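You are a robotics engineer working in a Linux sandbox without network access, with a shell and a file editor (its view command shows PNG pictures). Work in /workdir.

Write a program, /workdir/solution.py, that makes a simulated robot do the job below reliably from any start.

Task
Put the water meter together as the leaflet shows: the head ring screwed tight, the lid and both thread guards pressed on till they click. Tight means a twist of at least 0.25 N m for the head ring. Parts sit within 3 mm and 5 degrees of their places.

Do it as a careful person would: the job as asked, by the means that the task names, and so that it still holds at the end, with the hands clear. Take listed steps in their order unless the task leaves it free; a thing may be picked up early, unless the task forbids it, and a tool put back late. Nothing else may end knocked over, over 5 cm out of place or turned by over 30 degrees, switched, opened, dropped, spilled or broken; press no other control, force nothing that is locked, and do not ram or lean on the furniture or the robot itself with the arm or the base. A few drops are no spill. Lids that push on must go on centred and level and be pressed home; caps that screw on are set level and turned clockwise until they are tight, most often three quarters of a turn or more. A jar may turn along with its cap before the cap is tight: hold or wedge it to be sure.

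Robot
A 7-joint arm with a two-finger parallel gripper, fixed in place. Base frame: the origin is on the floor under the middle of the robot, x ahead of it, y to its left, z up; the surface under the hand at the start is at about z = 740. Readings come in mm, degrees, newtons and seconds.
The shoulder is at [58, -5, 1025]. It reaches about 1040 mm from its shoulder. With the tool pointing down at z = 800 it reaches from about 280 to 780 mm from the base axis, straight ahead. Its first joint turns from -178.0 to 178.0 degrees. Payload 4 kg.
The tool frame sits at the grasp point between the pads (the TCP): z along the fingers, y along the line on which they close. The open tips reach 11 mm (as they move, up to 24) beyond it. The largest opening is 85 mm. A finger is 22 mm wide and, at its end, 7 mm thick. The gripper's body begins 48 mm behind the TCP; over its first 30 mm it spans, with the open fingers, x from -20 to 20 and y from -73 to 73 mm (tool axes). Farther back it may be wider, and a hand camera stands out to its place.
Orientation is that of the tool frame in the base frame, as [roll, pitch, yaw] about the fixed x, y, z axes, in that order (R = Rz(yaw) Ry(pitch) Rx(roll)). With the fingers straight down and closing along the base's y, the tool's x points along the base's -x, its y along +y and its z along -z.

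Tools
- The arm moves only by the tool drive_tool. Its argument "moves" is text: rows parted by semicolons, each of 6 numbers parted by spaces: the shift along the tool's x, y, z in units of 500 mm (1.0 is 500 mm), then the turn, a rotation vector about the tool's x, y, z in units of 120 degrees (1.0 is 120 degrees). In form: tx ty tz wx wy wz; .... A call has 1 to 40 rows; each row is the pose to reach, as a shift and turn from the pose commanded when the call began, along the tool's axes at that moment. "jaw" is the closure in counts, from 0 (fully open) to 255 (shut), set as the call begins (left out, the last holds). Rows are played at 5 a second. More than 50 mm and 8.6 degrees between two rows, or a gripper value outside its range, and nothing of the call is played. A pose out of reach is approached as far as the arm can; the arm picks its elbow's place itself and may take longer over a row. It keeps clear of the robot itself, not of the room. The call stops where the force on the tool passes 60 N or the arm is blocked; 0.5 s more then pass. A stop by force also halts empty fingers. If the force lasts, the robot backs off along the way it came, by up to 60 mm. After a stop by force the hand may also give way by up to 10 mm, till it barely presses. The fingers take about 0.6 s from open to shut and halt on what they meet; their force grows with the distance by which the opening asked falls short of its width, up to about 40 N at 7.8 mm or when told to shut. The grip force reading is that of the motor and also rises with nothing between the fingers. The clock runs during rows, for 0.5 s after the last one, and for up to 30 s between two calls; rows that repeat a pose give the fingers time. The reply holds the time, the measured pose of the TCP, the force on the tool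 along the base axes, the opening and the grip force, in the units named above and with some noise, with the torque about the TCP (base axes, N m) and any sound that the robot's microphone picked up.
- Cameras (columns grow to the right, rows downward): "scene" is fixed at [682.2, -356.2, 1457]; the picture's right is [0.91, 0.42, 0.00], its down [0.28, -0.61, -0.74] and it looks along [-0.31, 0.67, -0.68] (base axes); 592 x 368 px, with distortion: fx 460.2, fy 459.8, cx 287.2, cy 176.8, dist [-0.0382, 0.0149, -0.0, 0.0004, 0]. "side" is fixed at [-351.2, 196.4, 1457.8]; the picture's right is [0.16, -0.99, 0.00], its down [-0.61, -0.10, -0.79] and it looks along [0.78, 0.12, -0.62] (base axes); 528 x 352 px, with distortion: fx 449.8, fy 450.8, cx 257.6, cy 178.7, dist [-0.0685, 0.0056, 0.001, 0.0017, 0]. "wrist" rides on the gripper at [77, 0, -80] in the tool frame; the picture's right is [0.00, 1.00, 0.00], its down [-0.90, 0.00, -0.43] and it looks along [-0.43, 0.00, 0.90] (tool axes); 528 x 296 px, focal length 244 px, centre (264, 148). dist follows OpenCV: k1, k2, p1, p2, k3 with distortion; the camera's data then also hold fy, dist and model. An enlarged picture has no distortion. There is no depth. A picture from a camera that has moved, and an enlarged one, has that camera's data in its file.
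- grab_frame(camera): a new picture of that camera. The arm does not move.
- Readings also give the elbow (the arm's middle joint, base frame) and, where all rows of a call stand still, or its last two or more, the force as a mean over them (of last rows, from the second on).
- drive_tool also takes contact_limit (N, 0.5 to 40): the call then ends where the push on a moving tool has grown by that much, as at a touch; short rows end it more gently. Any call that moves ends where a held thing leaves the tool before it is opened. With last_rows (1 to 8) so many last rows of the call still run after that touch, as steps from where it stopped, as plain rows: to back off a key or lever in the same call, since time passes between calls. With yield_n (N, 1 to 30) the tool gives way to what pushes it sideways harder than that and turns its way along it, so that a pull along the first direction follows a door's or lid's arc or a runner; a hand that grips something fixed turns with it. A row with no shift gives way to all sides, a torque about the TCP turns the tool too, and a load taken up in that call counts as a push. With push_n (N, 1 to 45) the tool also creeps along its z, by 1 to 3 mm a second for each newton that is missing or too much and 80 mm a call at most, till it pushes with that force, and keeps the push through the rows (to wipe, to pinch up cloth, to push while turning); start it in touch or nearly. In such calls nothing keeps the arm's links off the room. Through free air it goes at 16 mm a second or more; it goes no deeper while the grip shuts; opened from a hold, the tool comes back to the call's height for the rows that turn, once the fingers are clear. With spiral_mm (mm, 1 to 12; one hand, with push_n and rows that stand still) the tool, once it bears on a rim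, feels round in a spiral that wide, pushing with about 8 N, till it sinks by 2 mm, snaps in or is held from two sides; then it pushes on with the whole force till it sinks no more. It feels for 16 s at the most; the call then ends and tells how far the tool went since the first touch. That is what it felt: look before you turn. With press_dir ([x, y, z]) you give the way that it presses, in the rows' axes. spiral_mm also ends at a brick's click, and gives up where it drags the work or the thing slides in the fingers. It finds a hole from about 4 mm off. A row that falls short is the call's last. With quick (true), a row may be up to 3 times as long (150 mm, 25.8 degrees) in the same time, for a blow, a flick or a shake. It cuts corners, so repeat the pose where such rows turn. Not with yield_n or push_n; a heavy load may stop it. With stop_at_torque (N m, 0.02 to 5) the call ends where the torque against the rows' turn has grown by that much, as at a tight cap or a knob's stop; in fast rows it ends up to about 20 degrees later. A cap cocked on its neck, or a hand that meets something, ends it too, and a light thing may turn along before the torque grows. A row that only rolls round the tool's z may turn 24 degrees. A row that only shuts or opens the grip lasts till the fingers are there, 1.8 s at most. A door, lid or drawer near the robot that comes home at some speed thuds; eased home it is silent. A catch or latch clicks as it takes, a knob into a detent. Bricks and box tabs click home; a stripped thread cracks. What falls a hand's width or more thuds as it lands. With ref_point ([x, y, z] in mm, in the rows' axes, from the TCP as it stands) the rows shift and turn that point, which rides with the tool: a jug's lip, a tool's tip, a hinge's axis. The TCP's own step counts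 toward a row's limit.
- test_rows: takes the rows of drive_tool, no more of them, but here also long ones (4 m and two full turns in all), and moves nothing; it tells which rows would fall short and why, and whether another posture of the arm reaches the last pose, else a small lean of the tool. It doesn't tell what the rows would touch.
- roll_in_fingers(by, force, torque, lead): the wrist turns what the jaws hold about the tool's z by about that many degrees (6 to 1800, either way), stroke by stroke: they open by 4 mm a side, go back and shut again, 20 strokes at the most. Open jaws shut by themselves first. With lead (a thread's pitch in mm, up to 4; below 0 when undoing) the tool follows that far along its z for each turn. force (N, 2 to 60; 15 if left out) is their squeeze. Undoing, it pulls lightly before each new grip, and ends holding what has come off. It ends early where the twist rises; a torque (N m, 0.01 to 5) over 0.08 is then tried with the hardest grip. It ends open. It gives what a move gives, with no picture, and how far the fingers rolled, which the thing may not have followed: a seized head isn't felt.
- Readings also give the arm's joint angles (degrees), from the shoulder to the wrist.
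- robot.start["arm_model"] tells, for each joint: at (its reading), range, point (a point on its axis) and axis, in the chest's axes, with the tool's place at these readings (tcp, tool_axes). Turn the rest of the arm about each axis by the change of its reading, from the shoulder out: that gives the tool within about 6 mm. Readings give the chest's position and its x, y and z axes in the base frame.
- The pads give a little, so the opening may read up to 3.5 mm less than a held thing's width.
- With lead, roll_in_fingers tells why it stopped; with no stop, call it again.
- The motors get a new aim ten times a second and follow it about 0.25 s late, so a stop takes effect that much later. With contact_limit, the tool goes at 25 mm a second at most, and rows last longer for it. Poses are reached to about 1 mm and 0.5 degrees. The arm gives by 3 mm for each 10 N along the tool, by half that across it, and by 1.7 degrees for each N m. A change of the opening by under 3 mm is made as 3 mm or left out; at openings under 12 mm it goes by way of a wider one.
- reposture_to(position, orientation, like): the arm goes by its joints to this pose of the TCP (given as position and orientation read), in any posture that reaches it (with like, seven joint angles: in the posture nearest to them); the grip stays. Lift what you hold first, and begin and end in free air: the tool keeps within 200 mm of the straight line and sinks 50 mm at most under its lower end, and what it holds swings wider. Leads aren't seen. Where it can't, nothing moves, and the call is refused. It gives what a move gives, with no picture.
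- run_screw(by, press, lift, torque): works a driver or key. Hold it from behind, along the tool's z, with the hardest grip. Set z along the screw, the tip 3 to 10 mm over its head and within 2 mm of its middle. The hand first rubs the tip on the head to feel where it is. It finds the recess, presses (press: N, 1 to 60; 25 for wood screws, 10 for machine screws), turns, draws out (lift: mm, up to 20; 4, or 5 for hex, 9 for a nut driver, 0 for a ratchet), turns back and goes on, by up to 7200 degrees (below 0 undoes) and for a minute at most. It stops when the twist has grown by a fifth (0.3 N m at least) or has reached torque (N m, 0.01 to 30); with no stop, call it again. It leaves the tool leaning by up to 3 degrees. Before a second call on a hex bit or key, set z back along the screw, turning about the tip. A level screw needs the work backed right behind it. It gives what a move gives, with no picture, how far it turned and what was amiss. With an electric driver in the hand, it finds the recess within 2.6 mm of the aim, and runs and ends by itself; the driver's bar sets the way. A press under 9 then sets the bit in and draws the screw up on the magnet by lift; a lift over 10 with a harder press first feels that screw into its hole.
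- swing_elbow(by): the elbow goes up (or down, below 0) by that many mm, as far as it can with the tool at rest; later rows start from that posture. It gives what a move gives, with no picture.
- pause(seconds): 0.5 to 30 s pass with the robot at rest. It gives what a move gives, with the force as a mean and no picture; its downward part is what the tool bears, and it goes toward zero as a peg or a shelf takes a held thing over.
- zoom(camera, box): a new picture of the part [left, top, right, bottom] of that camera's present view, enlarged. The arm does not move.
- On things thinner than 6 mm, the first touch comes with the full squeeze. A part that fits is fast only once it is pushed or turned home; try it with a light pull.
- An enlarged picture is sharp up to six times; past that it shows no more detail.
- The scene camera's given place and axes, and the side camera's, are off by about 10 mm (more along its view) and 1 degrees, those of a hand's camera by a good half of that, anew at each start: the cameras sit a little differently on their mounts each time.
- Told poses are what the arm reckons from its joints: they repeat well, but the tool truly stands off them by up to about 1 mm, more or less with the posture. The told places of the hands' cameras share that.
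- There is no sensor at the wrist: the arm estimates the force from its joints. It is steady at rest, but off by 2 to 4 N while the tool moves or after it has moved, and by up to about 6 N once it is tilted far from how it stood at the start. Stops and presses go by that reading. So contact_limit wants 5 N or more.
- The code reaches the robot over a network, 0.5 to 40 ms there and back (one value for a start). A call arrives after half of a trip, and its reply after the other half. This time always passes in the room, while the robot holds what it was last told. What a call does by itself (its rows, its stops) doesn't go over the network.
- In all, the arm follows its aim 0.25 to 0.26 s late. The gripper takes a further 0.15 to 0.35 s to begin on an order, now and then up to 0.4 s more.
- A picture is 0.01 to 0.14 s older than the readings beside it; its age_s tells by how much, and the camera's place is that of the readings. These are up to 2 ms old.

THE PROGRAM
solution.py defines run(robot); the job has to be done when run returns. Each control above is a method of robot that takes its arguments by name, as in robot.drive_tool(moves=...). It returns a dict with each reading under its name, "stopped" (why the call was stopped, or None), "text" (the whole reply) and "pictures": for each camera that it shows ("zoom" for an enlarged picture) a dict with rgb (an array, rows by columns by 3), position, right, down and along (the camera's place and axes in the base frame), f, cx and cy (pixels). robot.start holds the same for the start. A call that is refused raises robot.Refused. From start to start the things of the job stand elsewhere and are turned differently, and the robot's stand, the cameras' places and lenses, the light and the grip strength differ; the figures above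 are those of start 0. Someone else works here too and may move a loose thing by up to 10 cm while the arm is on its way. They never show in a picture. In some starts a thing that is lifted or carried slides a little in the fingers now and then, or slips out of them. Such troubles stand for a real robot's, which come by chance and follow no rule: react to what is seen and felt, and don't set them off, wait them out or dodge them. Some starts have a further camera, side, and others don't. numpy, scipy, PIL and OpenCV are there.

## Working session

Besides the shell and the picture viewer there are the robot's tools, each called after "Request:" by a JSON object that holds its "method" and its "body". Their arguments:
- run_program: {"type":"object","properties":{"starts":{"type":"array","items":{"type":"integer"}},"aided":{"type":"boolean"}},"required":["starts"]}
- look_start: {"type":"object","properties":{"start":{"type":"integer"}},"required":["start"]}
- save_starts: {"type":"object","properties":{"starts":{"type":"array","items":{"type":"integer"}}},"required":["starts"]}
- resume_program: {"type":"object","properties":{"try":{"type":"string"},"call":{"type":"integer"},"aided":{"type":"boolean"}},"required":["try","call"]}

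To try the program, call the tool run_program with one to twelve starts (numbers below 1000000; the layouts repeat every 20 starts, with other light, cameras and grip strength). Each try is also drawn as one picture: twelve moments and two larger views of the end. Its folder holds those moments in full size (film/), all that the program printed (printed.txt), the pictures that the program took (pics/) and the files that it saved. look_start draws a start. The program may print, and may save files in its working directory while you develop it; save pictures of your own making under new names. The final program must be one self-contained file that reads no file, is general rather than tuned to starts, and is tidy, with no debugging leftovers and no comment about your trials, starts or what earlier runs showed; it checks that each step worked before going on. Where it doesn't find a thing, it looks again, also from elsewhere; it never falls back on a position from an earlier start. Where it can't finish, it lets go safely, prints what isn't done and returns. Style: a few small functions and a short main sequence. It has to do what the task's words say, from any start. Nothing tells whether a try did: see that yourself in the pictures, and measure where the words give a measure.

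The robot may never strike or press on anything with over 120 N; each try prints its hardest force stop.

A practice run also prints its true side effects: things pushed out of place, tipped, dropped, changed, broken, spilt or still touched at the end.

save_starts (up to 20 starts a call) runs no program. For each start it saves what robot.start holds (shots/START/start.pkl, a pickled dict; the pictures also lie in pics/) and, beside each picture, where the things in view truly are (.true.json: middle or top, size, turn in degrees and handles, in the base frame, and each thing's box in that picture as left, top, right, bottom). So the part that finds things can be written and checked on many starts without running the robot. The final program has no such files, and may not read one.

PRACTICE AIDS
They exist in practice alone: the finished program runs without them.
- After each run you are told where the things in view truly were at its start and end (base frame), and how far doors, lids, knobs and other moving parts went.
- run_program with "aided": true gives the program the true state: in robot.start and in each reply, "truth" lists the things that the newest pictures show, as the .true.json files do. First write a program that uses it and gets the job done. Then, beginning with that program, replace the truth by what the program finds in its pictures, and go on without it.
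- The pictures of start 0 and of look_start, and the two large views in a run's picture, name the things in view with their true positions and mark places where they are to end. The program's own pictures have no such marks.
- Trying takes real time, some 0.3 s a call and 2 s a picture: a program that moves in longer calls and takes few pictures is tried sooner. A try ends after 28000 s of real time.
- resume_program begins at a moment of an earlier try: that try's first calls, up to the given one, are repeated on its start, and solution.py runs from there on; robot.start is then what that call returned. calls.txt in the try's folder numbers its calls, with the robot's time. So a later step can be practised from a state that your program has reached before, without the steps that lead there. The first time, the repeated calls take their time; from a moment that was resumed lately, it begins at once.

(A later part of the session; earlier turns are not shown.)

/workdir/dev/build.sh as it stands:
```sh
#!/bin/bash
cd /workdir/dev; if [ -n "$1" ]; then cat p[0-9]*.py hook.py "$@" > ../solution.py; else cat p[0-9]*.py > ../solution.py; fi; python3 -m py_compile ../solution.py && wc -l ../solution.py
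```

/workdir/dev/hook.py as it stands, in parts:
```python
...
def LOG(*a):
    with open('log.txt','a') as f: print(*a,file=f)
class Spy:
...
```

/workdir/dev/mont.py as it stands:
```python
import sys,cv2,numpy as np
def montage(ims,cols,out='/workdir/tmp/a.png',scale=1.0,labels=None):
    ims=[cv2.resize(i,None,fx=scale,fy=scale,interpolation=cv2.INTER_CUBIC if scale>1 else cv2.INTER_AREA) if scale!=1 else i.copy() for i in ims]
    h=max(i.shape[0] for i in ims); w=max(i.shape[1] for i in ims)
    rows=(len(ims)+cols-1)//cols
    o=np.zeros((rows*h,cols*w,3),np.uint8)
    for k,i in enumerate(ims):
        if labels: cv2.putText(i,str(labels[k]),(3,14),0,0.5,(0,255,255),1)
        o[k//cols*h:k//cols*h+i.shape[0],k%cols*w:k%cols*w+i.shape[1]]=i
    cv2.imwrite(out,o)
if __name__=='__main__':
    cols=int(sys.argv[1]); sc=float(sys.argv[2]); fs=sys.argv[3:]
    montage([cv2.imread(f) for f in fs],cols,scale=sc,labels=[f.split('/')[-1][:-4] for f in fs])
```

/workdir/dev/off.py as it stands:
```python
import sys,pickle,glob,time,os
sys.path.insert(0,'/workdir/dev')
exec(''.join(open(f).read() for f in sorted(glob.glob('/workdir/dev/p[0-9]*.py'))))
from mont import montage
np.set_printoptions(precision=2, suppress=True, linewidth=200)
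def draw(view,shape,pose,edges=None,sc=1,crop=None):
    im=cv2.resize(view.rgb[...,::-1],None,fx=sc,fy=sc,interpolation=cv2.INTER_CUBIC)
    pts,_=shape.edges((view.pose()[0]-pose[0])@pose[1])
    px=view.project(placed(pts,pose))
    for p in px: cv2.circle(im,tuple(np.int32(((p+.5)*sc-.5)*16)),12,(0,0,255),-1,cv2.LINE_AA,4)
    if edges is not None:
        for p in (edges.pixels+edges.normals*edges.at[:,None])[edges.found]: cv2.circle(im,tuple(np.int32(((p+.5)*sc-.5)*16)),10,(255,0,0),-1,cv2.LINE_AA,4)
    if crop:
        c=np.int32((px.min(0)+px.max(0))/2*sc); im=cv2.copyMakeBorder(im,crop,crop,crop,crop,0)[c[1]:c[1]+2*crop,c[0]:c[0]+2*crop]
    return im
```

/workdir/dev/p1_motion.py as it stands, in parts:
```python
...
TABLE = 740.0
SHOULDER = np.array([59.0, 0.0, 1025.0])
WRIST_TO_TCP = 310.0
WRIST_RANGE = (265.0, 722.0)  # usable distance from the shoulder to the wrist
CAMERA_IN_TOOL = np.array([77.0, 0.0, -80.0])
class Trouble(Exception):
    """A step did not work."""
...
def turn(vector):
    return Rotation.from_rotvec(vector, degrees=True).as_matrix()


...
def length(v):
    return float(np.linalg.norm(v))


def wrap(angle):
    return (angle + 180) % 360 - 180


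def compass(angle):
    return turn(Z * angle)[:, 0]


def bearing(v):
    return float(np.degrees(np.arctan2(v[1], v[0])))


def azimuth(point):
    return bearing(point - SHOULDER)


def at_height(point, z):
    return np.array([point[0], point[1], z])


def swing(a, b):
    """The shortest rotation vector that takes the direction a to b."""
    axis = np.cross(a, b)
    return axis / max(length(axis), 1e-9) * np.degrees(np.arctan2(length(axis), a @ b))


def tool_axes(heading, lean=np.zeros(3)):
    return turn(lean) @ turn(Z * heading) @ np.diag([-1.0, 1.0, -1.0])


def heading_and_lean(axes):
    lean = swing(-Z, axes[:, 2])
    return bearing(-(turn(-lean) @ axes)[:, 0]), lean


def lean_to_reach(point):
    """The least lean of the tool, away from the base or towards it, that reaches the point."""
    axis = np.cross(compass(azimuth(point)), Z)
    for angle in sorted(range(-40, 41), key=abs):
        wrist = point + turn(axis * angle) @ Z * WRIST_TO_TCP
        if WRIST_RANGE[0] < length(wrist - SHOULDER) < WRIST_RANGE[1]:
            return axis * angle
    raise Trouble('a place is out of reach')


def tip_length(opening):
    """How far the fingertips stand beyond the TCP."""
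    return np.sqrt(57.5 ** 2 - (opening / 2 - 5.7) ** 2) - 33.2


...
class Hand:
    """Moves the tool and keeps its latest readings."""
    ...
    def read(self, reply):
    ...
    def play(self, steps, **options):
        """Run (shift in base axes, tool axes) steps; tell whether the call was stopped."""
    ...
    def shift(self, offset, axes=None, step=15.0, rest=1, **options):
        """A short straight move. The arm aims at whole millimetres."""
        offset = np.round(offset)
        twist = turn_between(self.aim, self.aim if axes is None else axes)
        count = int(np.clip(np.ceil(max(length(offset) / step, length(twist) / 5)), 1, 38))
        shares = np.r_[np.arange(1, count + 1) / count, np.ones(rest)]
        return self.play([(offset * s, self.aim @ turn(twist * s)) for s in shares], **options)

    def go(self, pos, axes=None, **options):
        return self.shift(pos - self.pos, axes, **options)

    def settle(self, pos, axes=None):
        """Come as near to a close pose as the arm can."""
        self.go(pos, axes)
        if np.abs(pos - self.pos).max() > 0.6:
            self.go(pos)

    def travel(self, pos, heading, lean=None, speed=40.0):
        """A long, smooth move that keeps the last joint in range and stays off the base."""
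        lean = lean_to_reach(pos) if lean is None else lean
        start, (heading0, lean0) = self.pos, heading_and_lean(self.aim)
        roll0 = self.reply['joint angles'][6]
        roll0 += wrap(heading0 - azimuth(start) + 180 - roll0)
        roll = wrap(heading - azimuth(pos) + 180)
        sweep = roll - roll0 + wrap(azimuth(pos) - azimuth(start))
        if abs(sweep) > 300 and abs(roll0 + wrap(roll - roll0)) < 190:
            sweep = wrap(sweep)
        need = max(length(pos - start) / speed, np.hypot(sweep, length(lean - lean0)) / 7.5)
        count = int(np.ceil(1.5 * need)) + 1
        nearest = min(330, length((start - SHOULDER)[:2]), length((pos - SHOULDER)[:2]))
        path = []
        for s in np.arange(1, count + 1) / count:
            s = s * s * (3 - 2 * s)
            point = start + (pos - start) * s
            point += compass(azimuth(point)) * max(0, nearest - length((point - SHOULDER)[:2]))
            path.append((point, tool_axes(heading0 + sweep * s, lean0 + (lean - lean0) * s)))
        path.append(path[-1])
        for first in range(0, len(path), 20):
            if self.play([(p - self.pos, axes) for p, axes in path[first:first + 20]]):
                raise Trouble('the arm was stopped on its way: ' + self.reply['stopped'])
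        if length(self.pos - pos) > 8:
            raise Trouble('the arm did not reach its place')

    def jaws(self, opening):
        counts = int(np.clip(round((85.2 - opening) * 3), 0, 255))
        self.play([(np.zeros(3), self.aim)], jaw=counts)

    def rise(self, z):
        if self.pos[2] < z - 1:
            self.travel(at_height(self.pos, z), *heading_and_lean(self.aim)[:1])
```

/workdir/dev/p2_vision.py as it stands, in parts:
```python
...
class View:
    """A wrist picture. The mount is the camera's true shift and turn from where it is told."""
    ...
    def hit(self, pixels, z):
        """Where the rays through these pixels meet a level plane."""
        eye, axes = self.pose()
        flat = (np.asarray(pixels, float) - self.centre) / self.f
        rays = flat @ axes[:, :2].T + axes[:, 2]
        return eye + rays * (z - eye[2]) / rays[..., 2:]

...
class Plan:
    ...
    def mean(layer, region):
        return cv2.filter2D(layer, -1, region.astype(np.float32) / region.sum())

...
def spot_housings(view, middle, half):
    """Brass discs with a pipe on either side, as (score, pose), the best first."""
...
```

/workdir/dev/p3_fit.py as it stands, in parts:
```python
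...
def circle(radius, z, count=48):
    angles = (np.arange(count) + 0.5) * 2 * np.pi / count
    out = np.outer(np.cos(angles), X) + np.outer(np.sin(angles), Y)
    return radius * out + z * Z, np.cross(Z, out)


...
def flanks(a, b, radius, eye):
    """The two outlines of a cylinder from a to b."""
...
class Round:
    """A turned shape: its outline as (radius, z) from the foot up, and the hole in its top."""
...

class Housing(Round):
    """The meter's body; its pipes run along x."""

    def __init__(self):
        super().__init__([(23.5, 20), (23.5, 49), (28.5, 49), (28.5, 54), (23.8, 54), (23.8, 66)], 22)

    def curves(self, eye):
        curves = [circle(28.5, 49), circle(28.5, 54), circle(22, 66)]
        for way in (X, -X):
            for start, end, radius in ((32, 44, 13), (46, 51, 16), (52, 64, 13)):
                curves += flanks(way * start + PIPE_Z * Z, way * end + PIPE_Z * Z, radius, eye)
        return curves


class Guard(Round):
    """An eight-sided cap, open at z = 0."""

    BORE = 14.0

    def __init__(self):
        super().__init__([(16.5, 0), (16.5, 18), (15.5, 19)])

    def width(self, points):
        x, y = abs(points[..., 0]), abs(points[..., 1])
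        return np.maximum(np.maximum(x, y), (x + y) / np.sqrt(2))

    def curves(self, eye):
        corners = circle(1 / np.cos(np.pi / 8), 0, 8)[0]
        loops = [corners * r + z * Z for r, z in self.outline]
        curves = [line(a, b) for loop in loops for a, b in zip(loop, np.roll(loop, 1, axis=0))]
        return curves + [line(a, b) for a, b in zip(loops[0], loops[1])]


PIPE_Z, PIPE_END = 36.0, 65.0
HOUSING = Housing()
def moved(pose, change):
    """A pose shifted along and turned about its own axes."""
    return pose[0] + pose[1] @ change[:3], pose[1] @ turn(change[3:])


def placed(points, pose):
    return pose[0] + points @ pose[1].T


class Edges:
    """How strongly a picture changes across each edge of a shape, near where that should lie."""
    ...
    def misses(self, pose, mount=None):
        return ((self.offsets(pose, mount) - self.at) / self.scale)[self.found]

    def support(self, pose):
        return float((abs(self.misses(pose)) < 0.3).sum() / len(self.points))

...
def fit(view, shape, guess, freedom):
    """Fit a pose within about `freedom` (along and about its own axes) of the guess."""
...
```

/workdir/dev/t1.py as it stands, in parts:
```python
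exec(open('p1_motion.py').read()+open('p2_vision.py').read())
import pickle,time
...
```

View /workdir/tmp/a.png

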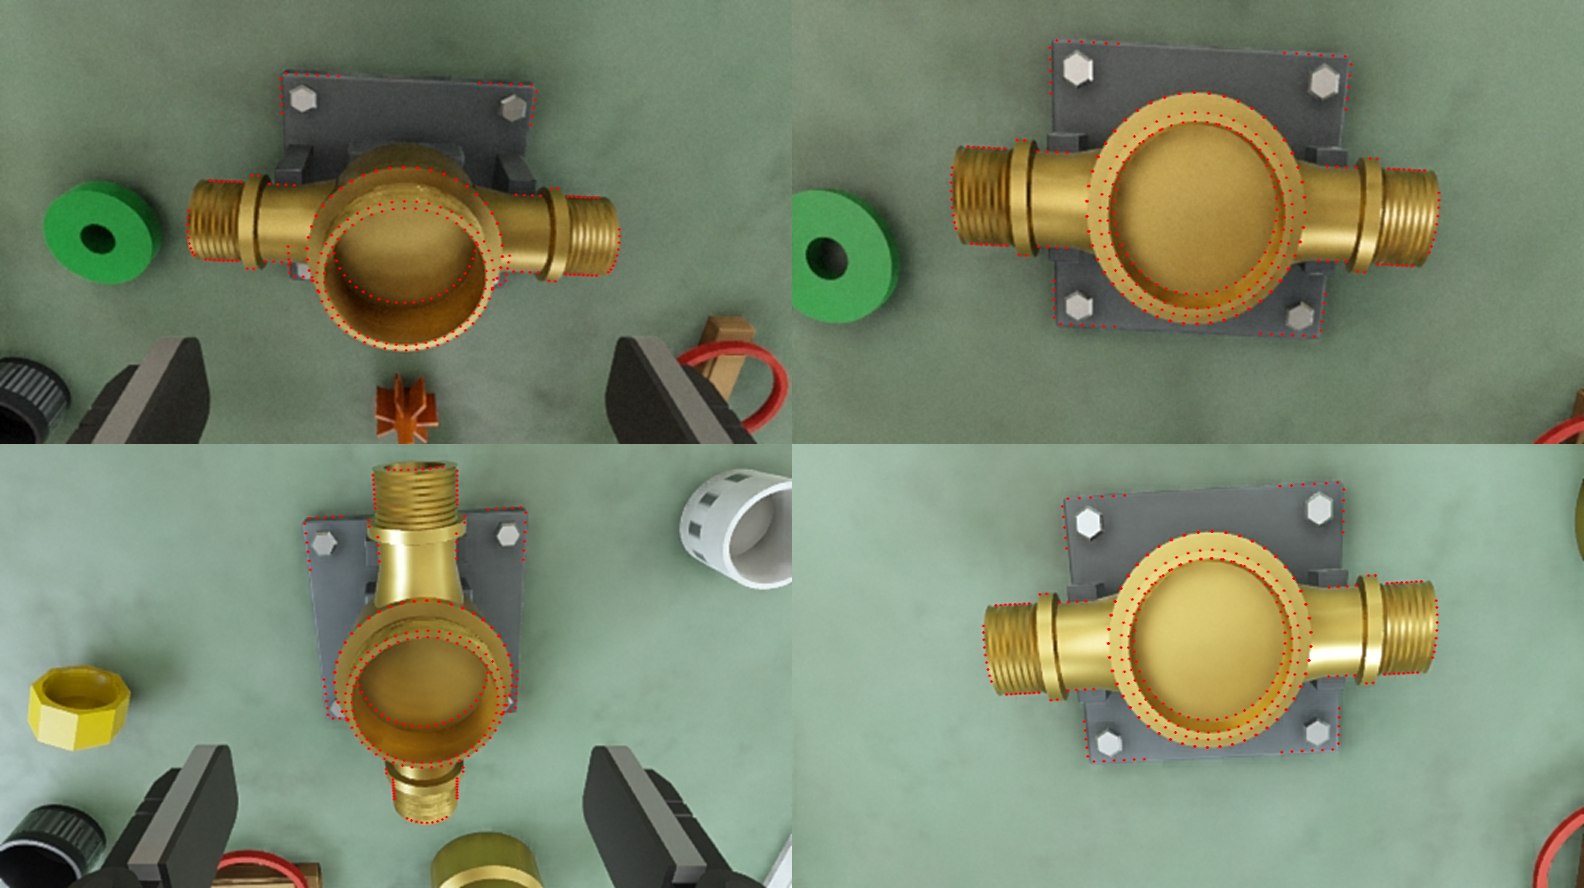

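```bash
cd /workdir/dev; python3 - <<'E'
s=open('p3_fit.py').read()
a=s.index("class Housing(Round):"); b=s.index("class Guard(Round):")
s=s[:a]+'''class Housing(Round):
    """The meter's body; its pipes run along x."""

    def __init__(self):
        super().__init__([(23.5, 20), (23.5, 49), (28.55, 49), (28.55, 54), (24.04, 54), (24.04, 66)], 22.05)

    def curves(self, eye):
        curves = [circle(28.55, 54), circle(24.04, 66), circle(22.05, 66)]
        for way in (X, -X):
            for start, end, radius in ((34, 46, 12.5), (46, 51, 15.0), (51, 65, 12.67)):
                curves += flanks(way * start + PIPE_Z * Z, way * end + PIPE_Z * Z, radius, eye)
        return curves


'''+s[b:]
s=s.replace("PIPE_Z, PIPE_END = 36.0, 65.0","PIPE_Z, PIPE_END = 35.5, 65.3")
open('p3_fit.py','w').write(s)

s=open('p1_motion.py').read()
a=s.index("def lean_to_reach"); b=s.index("def tip_length")
s=s[:a]+'''def in_reach(pos, axes):
    return WRIST_RANGE[0] < length(pos - axes[:, 2] * WRIST_TO_TCP - SHOULDER) < WRIST_RANGE[1]


def roll_at(point, heading):
    """About where the last joint stands for this heading; 0 is the middle of its range."""
    return wrap(heading - azimuth(point) + 180)


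'''+s[b:]
a=s.index("    def travel("); b=s.index("        roll0 = self.reply")
s=s[:a]+'''    def travel(self, pos, axes, speed=40.0):
        """A long, smooth move that keeps the last joint in range and stays off the base."""
        start, (heading0, lean0), (heading, lean) = self.pos, *map(heading_and_lean, (self.aim, axes))
'''+s[b:]
s=s.replace("roll0 += wrap(heading0 - azimuth(start) + 180 - roll0)","roll0 += wrap(roll_at(start, heading0) - roll0)").replace("roll = wrap(heading - azimuth(pos) + 180)","roll = roll_at(pos, heading)")
s=s.replace("""        for first in range(0, len(path), 20):
            if self.play([(p - self.pos, axes) for p, axes in path[first:first + 20]]):""","""        for leg in np.array_split(range(len(path)), np.ceil(max(len(path) / 40, abs(sweep) / 130))):
            if self.play([(path[row][0] - self.pos, path[row][1]) for row in leg]):""")
a=s.index("    def rise(")
s=s[:a]+'''    def rise(self, z):
        if self.pos[2] < z - 1:
            self.go(at_height(self.pos, z), step=20)
'''
open('p1_motion.py','w').write(s)
E
cat > p4_eye.py <<'E'


# ---------------------------------------------------------------- looking

class Eye:
    """The wrist camera, with its mount error once that is measured."""

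    def __init__(self, hand):
        self.hand, self.mount = hand, np.zeros(6)
        self.lens = hand.robot.start['pictures']['wrist']
        self.in_tool = hand.axes.T @ View(self.lens, self.mount).told[1]

    def look(self):
        return View(self.hand.robot.grab_frame(camera='wrist')['pictures']['wrist'], self.mount)

    def zoom(self, point, radius):
        """An enlarged picture of what lies within the radius of a point."""
        hand, lens = self.hand, self.lens
        seen = ((point - hand.pos) @ hand.axes - CAMERA_IN_TOOL) @ self.in_tool - self.mount[:3]
        seen = seen @ turn(self.mount[3:])
        size = np.array(lens['rgb'].shape[1::-1])
        half = np.clip(lens['f'] * radius * length(seen) / seen[2] ** 2, 25, size[1] / 2 - 1)
        middle = np.clip(lens['f'] * seen[:2] / seen[2] + [lens['cx'], lens['cy']], half, size - half)
        reply = hand.robot.zoom(camera='wrist', box=[int(v) for v in np.r_[middle - half, middle + half]])
        return View(reply['pictures']['zoom'], self.mount)


def vantage(point, heading, distance, behind=0.0):
    """The tool pose that has a point so far ahead of the fingers, leaning as little as it can."""
    axis = np.cross(compass(azimuth(point)), Z)
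    for angle in sorted(range(-40, 41, 2), key=abs):
        axes = tool_axes(heading, axis * angle)
        pos = point - axes @ [behind, 0, distance]
        if in_reach(pos, axes):
            return pos, axes
    raise Trouble('a place is out of reach')


def see_housing(eye, pose):
    """Fit the housing in a new picture."""
    view = eye.zoom(pose[0] + 45 * Z, 80)
    found = spot_housings(view, pose[0], 110)
    if not found:
        raise Trouble('the housing is not in view')
    pos, axes = found[0][1]
    if axes[:, 0] @ pose[1][:, 0] < 0:
        axes = axes @ turn(180 * Z)
    pose, edges = fit(view, HOUSING, (pos, axes), [7, 7, 18, 0, 0, 6])
    if edges.support(pose) < 0.45:
        raise Trouble('that is not the housing')
    return view, pose


def calibrate(eye, pose):
    """See the housing from three sides; that gives its pose and the camera's mount error."""
    heading, sights = bearing(pose[1][:, 0]), []
    for turned, distance, behind in ((0, 170, 30), (0, 60, 0), (-90, 60, 0), (-90, 150, 50),
                                     (-180, 170, -30), (-180, 60, 0)):
        eye.hand.travel(*vantage(pose[0] + 54 * Z, heading + turned, distance, behind))
        try:
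            sights.append(see_housing(eye, pose))
        except Trouble:
            if not sights:
                raise
    if len(sights) < 4:
        raise Trouble('the housing could not be measured')
    views, poses = zip(*sights)
    first = at_height(poses[0][0], TABLE), poses[0][1]

    def housing(x):
        return moved(first, np.array([x[6], x[7], 0, 0, 0, x[8]]))

    x = np.zeros(9)
    for reach in (0.6, 0.6, 0.4):
        edges = [Edges(view, HOUSING, pose, reach) for view, pose in zip(views, poses)]
        x = least_squares(lambda x: np.concatenate([e.misses(housing(x), x[:6]) for e in edges]
                                                   + [x[:6] / [60, 60, 60, 8, 8, 8]]),
                          x, loss='soft_l1', f_scale=0.15).x
        eye.mount[:], poses = x[:6], [housing(x)] * len(views)
    return housing(x)


def find_housing(eye):
    """Look all round the front of the robot, then closely at what seems to be the housing."""
    hand, found = eye.hand, []
    scene = View(hand.robot.start['pictures']['scene'], np.zeros(6))
    middle = scene.hit(scene.centre, TABLE)
    for side in (25, 0, -25):
        angle = azimuth(middle) + side
        hand.travel(at_height(SHOULDER + 400 * compass(angle), TABLE + 380), tool_axes(angle - 30))
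        found += spot_housings(eye.look(), middle, 450)
    found.sort(key=lambda f: length(f[1][0] - middle) / 500 - f[0])
    for _, (pos, axes) in found:
        heading = bearing(axes[:, 0])
        heading += 180 * (roll_at(pos, heading) < 0)
        try:
            return calibrate(eye, (pos, turn(heading * Z)))
        except Trouble:
            hand.rise(TABLE + 200)
    raise Trouble('the housing was not found')
E
cat > p5_parts.py <<'E'


# ---------------------------------------------------------------- the parts

@dataclass(eq=False)
class Part:
    name: str
    colour: str
    shape: Round
    width: float  # between the fingers
    grip: float  # height of the fingertips over its foot
    seat: float  # height of its foot over the table once fitted
    entry: float  # how far over its seat it first meets the meter
    rest: float = 0.0  # height of its foot over the table while it lies loose
    squeeze: float = 3.0


SIEVE = Part('sieve basket', 'black', Round([(21, 0), (21, 25)], 19), 42, 17, 51, 15)
CUP = Part('measuring cup', 'white', Round([(18, 0), (18, 31)], 16), 36, 24, 53, 23)
IMPELLER = Part('impeller', 'orange', Round([(6, 32), (6, 47)]), 12, 34, 55, 29)
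PLATE = Part('bearing plate', 'green', Round([(20, 4), (20, 14)], 6.5), 40, 5, 80, 22)
REGISTER = Part('dial register', 'white', Round([(20.5, 0), (20.5, 23), (19.5, 24)]), 41, 8, 94, 8)
SEAL = Part('seal ring', 'red', Round([(28.5, 0), (28.5, 5)], 24.5), 57, 0, 54, 64, rest=10, squeeze=2)
HEAD = Part('head ring', 'gold', Round([(28.5, 0), (28.5, 20), (25, 24), (25, 62), (24, 63)], 17), 50, 35, 59, 59)
LID = Part('dial lid', 'blue', Round([(28, 0), (28, 10), (26.3, 12)]), 56, 2, 114, 8)
E
cat > x_1.py <<'E'
def truth(robot,name):
    return [np.array(t['centre'],float) for t in robot.truth if t['name']==name]
def hand_points(opening):
    tip=tip_length(opening); pts=[]
    for side in (1,-1):
        for x,y,up in ((11,0,0),(11,7,0),(11,14,10),(14,14,35),(14,32,42),(19,32,65)):
            pts+=[(k*x,side*(opening/2+y),tip-up) for k in (-1,0,1)]
    pts+=[(x,y,z) for x,z in ((97,-80),(70,-75),(-56,-90),(-34,-90)) for y in (-30,0,30)]
    return np.array(pts)
def choose(part,foot,obst,headings=range(0,360,10)):
    best=None
    for h in headings:
        for pitch in range(-30,31,3):
            axes=tool_axes(h)@turn(Y*pitch)
            pos=foot+Z*(part.grip+(11*abs(np.sin(np.radians(pitch))) if part.grip<6 else 0))-axes[:,2]*tip_length(part.width)
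            if not(in_reach(pos,axes) and in_reach(pos+130*Z,axes)): continue
            P=placed(hand_points(min(85,part.width+20)),(pos,axes))
            c=min(np.maximum(np.linalg.norm(P[:,:2]-o[:2],axis=1)-r,P[:,2]-o[2]).min() for o,r in obst)
            sc=min(c,20)-0.5*abs(pitch)-0.03*abs(roll_at(pos,h)-30)
            if best is None or sc>best[0]: best=(sc,pos,axes,c,h,pitch)
    LOG('choose',best[3:]); return best[1:3]
def see(eye,shape,guess,freedom,tag=''):
    view=eye.zoom(placed(Z*shape.height*0.7,guess),max(shape.radius,shape.height/2)+14)
    pose,e=fit(view,shape,guess,freedom)
    eye.hand.robot.fits.append((len(eye.hand.robot.pics)-1,tag,pose))
    LOG('see',tag,pose[0],'d',(pose[0]-guess[0])@guess[1],'tilt',swing(Z,pose[1][:,2]),'sup',round(e.support(pose),2))
    return pose
def pick(eye,part,housing,top):
    hand=eye.hand; robot=hand.robot
    foot=at_height(truth(robot,part.name)[0],TABLE+part.rest)
    obst=[(at_height(t['centre'],t['foot_top_z'][1]),max(t['size'][:2])/2+2) for t in robot.truth if t['name'] not in (part.name,'leaflet') and 'mailer' not in t['name']]+[(at_height(housing[0],top),29)]+[(placed(np.array([x,0,51.]),housing),16) for x in (-55,-35,35,55)]
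    hs=range(0,360,10)
    if part is SEAL: hs=[bearing(housing[1][:,0]),bearing(housing[1][:,0])+180]
    if part is SEAL: hs=[t['yaw']+k for t in robot.truth if t['name']==part.name for k in (0,180)]
    pos,axes=choose(part,foot,obst,hs)
    hand.rise(top+45)
    hand.jaws(min(85,part.width+20))
    hand.travel(at_height(pos,max(top+45,pos[2]+80)),axes)
    hand.go(pos+70*Z)
    eye.look()
    pose=see(eye,part.shape,(foot,np.eye(3)),[5,5,0,0,0,0],part.name+' loose')
    pos=pos+pose[0]-foot
    hand.settle(pos+30*Z)
    hand.go(pos,contact_limit=8)
    grasp=((pose[0]-hand.pos)@hand.axes*[1,0,1],hand.axes.T@turn(Z*heading_and_lean(hand.axes)[0]))
    hand.jaws(part.width-part.squeeze)
    hand.shift(Z*(top+20-foot[2]),step=15)
    return grasp
def holding(hand,grasp): return placed(grasp[0],(hand.pos,hand.axes)),hand.axes@grasp[1]
def check(eye,part,grasp):
    hand=eye.hand
    p=see(eye,part.shape,holding(hand,grasp),[3,1,3,1,6,0],part.name+' held')
    return (p[0]-hand.pos)@hand.axes,hand.axes.T@p[1]
def tool_for(grasp,pos,axes):
    a=axes@grasp[1].T; return pos-a@grasp[0],a
def place(eye,part,grasp,housing,top):
    hand=eye.hand
    H=housing[1]
    hand.travel(*tool_for(grasp,at_height(housing[0],top+20),H),speed=25)
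    grasp=check(eye,part,grasp)
    h=see(eye,HOUSING,housing,[1.5,1.5,0,0,0,0],'housing')
    seat=at_height(h[0],TABLE+part.seat)
    pos,axes=tool_for(grasp,seat,H)
    hand.settle(pos+Z*(part.entry+4),axes)
    LOG('off',holding(hand,grasp)[0]-seat)
    hand.shift(-Z*(part.entry+4+3),contact_limit=6,step=3)
    LOG('depth',holding(hand,grasp)[0]-seat)
    eye.zoom(seat+15*Z,50)
    hand.jaws(part.width+12)
    hand.shift(Z*(part.shape.height-part.grip+40))
    hand.jaws(85)
    see(eye,part.shape,(seat,H),[2,2,4,3,3,0],part.name+' set')
def run(robot):
    robot=Spy(robot); robot.fits=[]; robot.truth=robot.start.get('truth'); eye=housing=None
    try:
        hand=Hand(robot); eye=Eye(hand)
        housing=find_housing(eye); LOG('housing',housing[0],bearing(housing[1][:,0]),eye.mount)
        top=TABLE+66
        for part in (SIEVE,CUP,IMPELLER,PLATE,REGISTER,SEAL):
            LOG('==',part.name)
            grasp=pick(eye,part,housing,top)
            grasp=check(eye,part,grasp)
            place(eye,part,grasp,housing,top)
            top=max(top,TABLE+part.seat+part.shape.height)
    except Exception: LOG(traceback.format_exc()); print('FAIL')
    pickle.dump(dict(pics=robot.pics,truth=robot.truth,housing=housing,mount=eye.mount,fits=robot.fits),open('data.pkl','wb'))
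E
./build.sh x_1.py; python3 - <<'E'
import pickle,sys
sys.path.insert(0,'/workdir/dev')
from off import *
for k in range(20):
    s=pickle.load(open(f'/workdir/shots/{k}/start.pkl','rb'))
    sc=View(s['pictures']['scene'],np.zeros(6)); m=sc.hit(sc.centre,TABLE)
    import json
    T={}
    for f in glob.glob(f'/workdir/shots/{k}/pics/*.true.json'):
        for t in json.load(open(f))['things']: T[(t['name'],tuple(t['centre']))]=t
    P=np.array([t['centre'] for t in T.values() if t['name'] not in('leaflet','seal tin') and 'mailer' not in t['name']])
    f=spot_housings(sc,m,450)
    print(k,m[:2].round(),round(azimuth(m)),len(P),P.mean(0)[:2].round(),[(round(float(a),2),b[0][:2].round()) for a,b in f[:2]],round(max(np.linalg.norm(P[:,:2]-SHOULDER[:2],axis=1))))
E
```

```text
677 ../solution.py
0 [357. 354.] 50 10 [355. 304.] [(0.68, array([399., 104.])), (0.64, array([452., 307.]))] 693
1 [586. 277.] 28 10 [552. 382.] [(0.77, array([586., 379.])), (0.65, array([711., 297.]))] 799
2 [534. 124.] 15 10 [454.  94.] [(0.82, array([511.,  61.]))] 574
3 [408. 488.] 54 10 [470. 322.] [(0.59, array([623., 253.])), (0.51, array([491., 358.]))] 709
4 [459. 495.] 51 10 [459. 347.] [(0.82, array([471., 357.])), (0.55, array([434., 520.]))] 725
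5 [ 513. -231.] -27 10 [ 415. -100.] [(0.59, array([496., -76.])), (0.47, array([501.,  44.]))] 544
6 [532. 339.] 36 10 [443. 490.] [(0.74, array([459., 524.])), (0.5, array([594., 474.]))] 770
7 [226. 477.] 71 10 [374. 417.] [(0.73, array([433., 395.])), (0.58, array([301., 197.]))] 801
8 [432. 309.] 40 10 [354. 455.] [(0.74, array([449., 386.])), (0.42, array([372., 451.]))] 727
9 [426. 428.] 49 10 [393. 299.] [(0.76, array([446., 303.]))] 622
10 [ 627. -246.] -23 11 [ 465. -213.] [(0.64, array([ 602., -456.]))] 737
11 [532. 418.] 41 10 [419. 488.] [(0.71, array([427., 545.]))] 790
12 [574. 440.] 41 10 [487. 454.] [(0.6, array([466., 418.])), (0.44, array([564., 463.]))] 813
13 [532. 342.] 36 10 [390. 318.] [(0.63, array([417., 344.])), (0.61, array([534., 224.]))] 635
14 [353. 474.] 58 10 [429. 316.] [(0.76, array([488., 346.]))] 691
15 [564. 278.] 29 10 [368. 467.] [(0.67, array([444., 593.])), (0.48, array([889.,   3.]))] 712
16 [647. 237.] 22 11 [488. 311.] [(0.68, array([540., 312.])), (0.55, array([622.,  62.]))] 774
17 [292. 381.] 59 10 [319. 353.] [(0.58, array([425., 341.]))] 697
18 [515. 264.] 30 10 [354. 408.] [(0.53, array([315., 599.]))] 658
19 [233. 528.] 72 11 [428. 331.] [(0.64, array([433., 173.])), (0.57, array([455., 405.]))] 701
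```

Request:
{"method": "run_program", "body": {"starts": [0], "aided": true}}

```text
start 0: the program ran to its end; ended at 187 s after 146 calls; force stops 0; side effects: none; picture: runs/010_start0/film.png
truly, at the start (base frame, mm): sieve basket middle [250.0, 366.0, 752.0], turned 73.0 degrees; measuring cup middle [326.0, 639.0, 755.0], turned -177.0 degrees; impeller middle [380.0, 243.0, 763.0], turned 166.0 degrees; bearing plate middle [356.0, 390.0, 747.0], turned 27.0 degrees; dial register middle [145.0, 442.0, 752.0], turned 141.0 degrees; seal ring middle [491.0, 159.0, 752.0], turned -45.0 degrees; head ring middle [405.0, 106.0, 771.0], turned 14.0 degrees; dial lid middle [544.0, 77.0, 746.0], turned 64.0 degrees; thread guard middle [294.0, 429.0, 756.0], turned -127.0 degrees; thread guard middle [357.0, 191.0, 756.0], turned -102.0 degrees; leaflet middle [653.0, 472.0, 873.0], turned -27.0 degrees
truly, at the end (base frame, mm): sieve basket middle [452.0, 325.0, 804.0], turned 117.0 degrees; measuring cup middle [452.0, 326.0, 810.0], turned -144.0 degrees; impeller middle [362.0, 307.0, 763.0], turned 166.0 degrees; bearing plate middle [451.0, 325.0, 828.0], turned 42.0 degrees; dial register middle [452.0, 324.0, 847.0], turned 166.0 degrees; seal ring middle [453.0, 251.0, 749.0], turned 71.0 degrees; head ring middle [405.0, 106.0, 771.0], turned 14.0 degrees; dial lid middle [544.0, 77.0, 746.0], turned 64.0 degrees; thread guard middle [294.0, 429.0, 756.0], turned -127.0 degrees; thread guard middle [357.0, 191.0, 756.0], turned -102.0 degrees; leaflet middle [653.0, 472.0, 873.0], turned -27.0 degrees
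truly, parts that move: brown mailer right inner wall turns from 90 (shut) to 0 (open) degrees: 0 at the start, 0 to 0 on the way, 0 at the end; brown mailer right wall top turns from 90 (shut) to 0 (open) degrees: 0 at the start, 0 to 0 on the way, 0 at the end; brown mailer right back ear turns from 90 (shut) to 0 (open) degrees: 0 at the start, 0 to 0 on the way, 0 at the end; brown mailer right outer wall turns from 90 (shut) to 0 (open) degrees: -0 at the start, -0 to -0 on the way, -0 at the end; brown mailer right front ear turns from 90 (shut) to 0 (open) degrees: -0 at the start, -0 to -0 on the way, -0 at the end
```

```bash
cd /workdir; cat > dev/lg.sh <<'E'
#!/bin/bash
# short log: own notes, plus calls with options/sounds
grep -v -E '^  #[0-9]+ (zoom|grab_frame)' "$1/log.txt" | grep -v -E '^  #[0-9]+ t[0-9.]+  r[0-9]+ P.*J\[[^]]*\]$' | sed -E "s/ O\[[^]]*\]//; s/ J\[[^]]*\]//; s/ M\[[^]]*\]//" | cut -c1-${2:-260}
E
chmod +x dev/lg.sh; dev/lg.sh runs/010_start0
cat > dev/sf.py <<'E'
from off import *
run=sys.argv[1]; pat=sys.argv[2].split(',') if len(sys.argv)>2 else ['']
d=pickle.load(open(run+'/data.pkl','rb')); parts={p.name:p.shape for p in globals().copy().values() if isinstance(p,Part)}
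ims=[];lab=[]
for i,tag,pose in d['fits']:
    if not any(p in tag for p in pat): continue
    sh=next((s for n,s in parts.items() if tag.startswith(n)),HOUSING)
    v=View(d['pics'][i],d['mount']); ims.append(draw(v,sh,pose,crop=150)); lab.append(f"{d['pics'][i]['n']} {tag}")
montage(ims,int(sys.argv[3]) if len(sys.argv)>3 else 5,labels=lab)
E
cd dev; python3 sf.py ../runs/010_start0
```

```text
housing [452.14 324.6  740.  ] -45.05716977823892 [-2.99  0.43 -1.21 -0.06  0.28  0.59]
== sieve basket
choose (np.float64(30.51020301937138), 270, 0)
  #19 t31.5 {'jaw': 70} r1 P[450.0, 324.0, 854.1] F[0.7, 0.5, -2.9] op62.1 g0.0 mean force: [0.72, 0.4, -2.92]
see sieve basket loose [249.94 365.74 740.  ] d [-0.06 -0.26 -0.  ] tilt [-0. -0.  0.] sup 0.46
  #26 t42.8 {'contact_limit': 8} r3 P[249.8, 365.9, 779.8] F[-0.4, 1.1, -1.5] op62.1 g0.1
  #27 t43.9 {'jaw': 139} r1 P[249.8, 365.9, 780.0] F[-0.5, 1.2, -1.5] op41.7 g19.0 mean force: [-0.44, 1.17, -1.47]
see sieve basket held [250.09 363.41 823.05] d [ 2.23 -0.18 -2.95] tilt [-0.71  0.32  0.  ] sup 0.85
see sieve basket held [452.25 324.58 825.76] d [-0.13  0.32 -0.07] tilt [ 0.44 -0.45  0.  ] sup 0.86
see housing [452.18 324.57 740.  ] d [ 0.05 -0.   -0.  ] tilt [-0.  0.  0.] sup 0.65
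off [-0.3  -0.04 19.05]
  #34 t53.1 {'contact_limit': 6} r9 P[451.3, 325.7, 831.5] F[0.1, -1.3, -0.5] op41.7 g17.9
depth [ 0.5   0.26 -2.35]
  #36 t54.2 {'jaw': 94} r1 P[450.9, 325.7, 830.6] F[-0.4, -0.2, -2.4] op53.6 g0.1 mean force: [-0.22, -0.53, -1.63]
  #38 t56.9 {'jaw': 1} r1 P[450.6, 325.4, 879.4] F[0.4, 2.6, -4.2] op84.8 g0.1 mean force: [0.44, 2.58, -4.17]
see sieve basket set [451.22 325.4  792.2 ] d [-1.27 -0.08  1.2 ] tilt [-3.27 -2.29  0.  ] sup 0.72
== measuring cup
choose (np.float64(131.6362008095462), 280, 0)
  #40 t58.2 {'jaw': 88} r1 P[450.6, 325.4, 879.3] F[0.5, 2.6, -4.2] op55.6 g0.1 mean force: [0.44, 2.57, -4.17]
see measuring cup loose [326.19 638.11 740.  ] d [ 0.19 -0.89 -0.  ] tilt [-0. -0.  0.] sup 0.52
  #47 t67.0 {'contact_limit': 8} r3 P[326.5, 638.4, 787.5] F[0.5, 1.9, -2.2] op55.6 g0.0
  #48 t68.3 {'jaw': 157} r1 P[326.5, 638.4, 787.7] F[0.5, 1.9, -2.3] op35.2 g18.4 mean force: [0.54, 1.86, -2.28]
see measuring cup held [326.43 637.04 832.7 ] d [ 1.04  0.07 -3.5 ] tilt [-0.32 -0.12  0.  ] sup 0.92
see measuring cup held [451.9  324.39 836.32] d [-0.02  0.03  0.52] tilt [ 0.02  0.14 -0.  ] sup 0.86
see housing [452.16 324.49 740.  ] d [ 0.09 -0.06  0.  ] tilt [-0.  0.  0.] sup 0.59
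off [ 0.13 -0.3  27.52]
  #55 t79.7 {'contact_limit': 6} r11 P[452.0, 325.0, 842.9] F[-1.4, 0.7, 2.6] op35.2 g19.3
depth [ 0.47 -0.36 -0.58]
  #57 t81.3 {'jaw': 112} r1 P[451.9, 324.8, 842.8] F[-0.8, 1.7, -2.0] op47.6 g0.0 mean force: [-0.81, 1.73, -1.94]
  #59 t83.9 {'jaw': 1} r1 P[451.4, 325.6, 887.2] F[-0.7, 0.3, -3.6] op85.2 g0.1 mean force: [-0.62, 0.23, -3.75]
see measuring cup set [452.25 324.37 792.08] d [ 0.15 -0.02 -0.92] tilt [-0.25  0.38  0.  ] sup 0.84
== impeller
choose (np.float64(28.822692219416417), 250, 0)
  #61 t85.5 {'jaw': 160} r1 P[451.3, 325.5, 887.7] F[0.1, 0.9, -3.4] op31.3 g0.1 mean force: [-0.09, 0.74, -3.46]
see impeller loose [380.15 243.34 740.  ] d [ 0.15  0.34 -0.  ] tilt [-0.  0.  0.] sup 0.82
  #68 t94.3 {'contact_limit': 8} r4 P[379.5, 243.2, 797.9] F[-0.4, 1.7, -2.7] op31.3 g0.0
  #69 t95.7 {'jaw': 229} r1 P[379.4, 243.2, 798.0] F[-0.4, 1.7, -2.6] op8.8 g0.1 mean force: [-0.43, 1.72, -2.63]
see impeller held [379.15 240.85 845.81] d [ 2.7  -0.28  1.22] tilt [-1.85  0.65  0.  ] sup 0.44
see impeller held [447.01 329.56 853.93] d [-6.53  0.22 10.04] tilt [-2.64 -2.91  0.  ] sup 0.58
see housing [452.01 324.58 740.  ] d [-0.07 -0.11  0.  ] tilt [-0.  0.  0.] sup 0.65
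off [ 0.47  0.12 32.57]
  #77 t106.2 {'contact_limit': 6} r13 P[459.4, 318.3, 849.8] F[0.8, 0.4, -1.6] op8.8 g0.1 stopped in row 10: the force on the tool changed by as much as was asked; the commanded pose now lies on the row's line, as far along as the tool got
depth [0.62 0.26 8.65]
  #79 t107.4 {'jaw': 184} r1 P[459.3, 318.2, 849.7] F[0.8, 0.7, -2.4] op23.6 g0.0 mean force: [0.82, 0.66, -2.12]
  #81 t110.5 {'jaw': 1} r1 P[458.8, 318.2, 902.8] F[-0.1, 1.7, -2.5] op84.8 g0.1 mean force: [-0.1, 1.65, -2.56]
see impeller set [453.62 325.67 799.3 ] d [0.36 1.91 4.3 ] tilt [ 2.72 -0.87  0.  ] sup 0.27
== bearing plate
choose (np.float64(22.33042809710183), 300, 0)
  #83 t111.8 {'jaw': 76} r1 P[458.7, 318.2, 902.8] F[0.0, 1.6, -2.6] op60.0 g0.1 mean force: [-0.08, 1.63, -2.59]
see bearing plate loose [355.29 389.65 740.  ] d [-0.71 -0.35 -0.  ] tilt [ 0.  0. -0.] sup 0.7
  #89 t118.7 {'contact_limit': 8} r3 P[355.5, 389.9, 767.0] F[1.7, 1.6, -2.9] op60.0 g0.1
  #90 t120.0 {'jaw': 145} r1 P[355.6, 389.8, 768.3] F[1.6, 0.8, 0.0] op40.0 g19.2 mean force: [1.58, 1.15, -1.6]
see bearing plate held [356.16 388.33 859.23] d [ 1.64  0.15 -3.67] tilt [-0.44 -0.65  0.  ] sup 0.85
see bearing plate held [451.93 324.7  860.91] d [-0.37 -0.25 -0.4 ] tilt [-0.1   0.01  0.  ] sup 0.89
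see housing [452.18 324.58 740.  ] d [0.05 0.01 0.  ] tilt [-0.  0.  0.] sup 0.61
off [-0.11  0.17 25.81]
  #98 t129.7 {'contact_limit': 6} r11 P[451.8, 325.5, 849.1] F[-0.5, 2.0, 1.9] op40.0 g18.9
depth [ 0.19  0.07 -1.99]
  #100 t130.8 {'jaw': 100} r1 P[451.0, 326.0, 847.9] F[0.4, 2.6, -1.4] op52.0 g0.1 mean force: [-0.33, 2.06, 0.55]
  #102 t133.5 {'jaw': 1} r1 P[451.3, 325.3, 896.7] F[-0.3, 2.7, -2.5] op85.2 g0.0 mean force: [-0.22, 2.55, -2.58]
see bearing plate set [452.43 324.86 818.42] d [-0.02  0.38 -1.58] tilt [-0.13  0.04  0.  ] sup 0.9
== dial register
choose (np.float64(65.91278340643537), 290, 0)
  #104 t134.9 {'jaw': 73} r1 P[451.2, 325.3, 896.7] F[-0.3, 2.7, -2.4] op61.2 g0.2 mean force: [-0.26, 2.61, -2.45]
see dial register loose [144.55 441.86 740.  ] d [-0.45 -0.14 -0.  ] tilt [-0.  0.  0.] sup 0.62
  #111 t144.2 {'contact_limit': 8} r3 P[144.6, 441.6, 770.8] F[-0.9, 0.4, -2.0] op61.2 g0.0
  #112 t145.4 {'jaw': 142} r1 P[144.7, 441.5, 770.9] F[-0.3, 0.1, -2.2] op40.8 g18.0 mean force: [-0.28, 0.28, -2.27]
see dial register held [144.81 441.08 859.84] d [ 0.99  0.15 -2.25] tilt [-0.16 -0.13  0.  ] sup 0.9
see dial register held [451.68 324.01 861.7 ] d [ 0.02 -0.15  0.36] tilt [ 0.14  0.01 -0.  ] sup 0.87
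see housing [452.17 324.44 740.  ] d [ 0.13 -0.1   0.  ] tilt [-0.  0.  0.] sup 0.55
off [ 0.62 -0.12 12.3 ]
  #120 t156.8 {'contact_limit': 6} r6 P[452.8, 325.0, 865.7] F[-0.5, 2.4, 0.3] op40.8 g18.1
depth [ 0.92  0.18 -1.  ]
  #122 t158.0 {'jaw': 97} r1 P[452.5, 324.8, 863.8] F[-1.4, 2.0, -4.4] op52.9 g0.1 mean force: [-0.83, 2.13, -1.98]
  #124 t160.9 {'jaw': 1} r1 P[452.3, 325.0, 920.2] F[0.1, 0.3, -3.1] op84.8 g0.1 mean force: [0.14, 0.31, -3.11]
see dial register set [451.13 323.42 832.78] d [-0.01 -1.45 -1.22] tilt [ 0.2   0.52 -0.  ] sup 0.7
== seal ring
choose (np.float64(14.181645717080244), -45.0, 30)
  #126 t161.9 {'jaw': 25} r1 P[452.3, 325.0, 920.2] F[0.2, 0.3, -3.2] op76.8 g0.2 mean force: [0.13, 0.29, -3.11]
see seal ring loose [490.87 159.35 750.  ] d [-0.13  0.35 -0.  ] tilt [ 0. -0.  0.] sup 0.56
  #133 t170.3 {'contact_limit': 8} r4 P[496.8, 152.7, 771.9] F[0.7, 0.9, -2.3] op76.8 g0.0
  #134 t171.4 {'jaw': 91} r1 P[496.8, 152.7, 772.0] F[0.6, 1.0, -2.1] op54.7 g0.1 mean force: [0.67, 0.96, -2.29]
see seal ring held [489.28 160.58 874.72] d [-2.13  0.33 -3.88] tilt [ 0.13 -0.24  0.  ] sup 0.77
see seal ring held [451.01 326.54 875.95] d [-2.64  0.16 -1.47] tilt [-0.33 -1.73  0.  ] sup 0.31
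see housing [451.99 325.69 740.  ] d [-0.88  0.66 -0.  ] tilt [-0.  0.  0.] sup 0.37
off [-0.36  0.11 67.89]
  #141 t183.8 {'contact_limit': 6} r25 P[461.9, 316.1, 818.2] F[-1.6, 1.6, -2.3] op54.7 g0.0
depth [-0.12  0.58 -2.74]
  #143 t184.9 {'jaw': 49} r1 P[462.0, 316.1, 818.3] F[-1.7, 1.5, -2.2] op68.9 g0.2 mean force: [-1.62, 1.54, -2.27]
  #145 t187.2 {'jaw': 1} r1 P[462.3, 316.1, 863.3] F[-1.5, 1.8, -3.8] op84.8 g0.0 mean force: [-1.52, 1.73, -3.76]
see seal ring set [451.7  325.69 789.38] d [-0.2  -0.2  -4.62] tilt [ 0.53  0.25 -0.  ] sup 0.3
```

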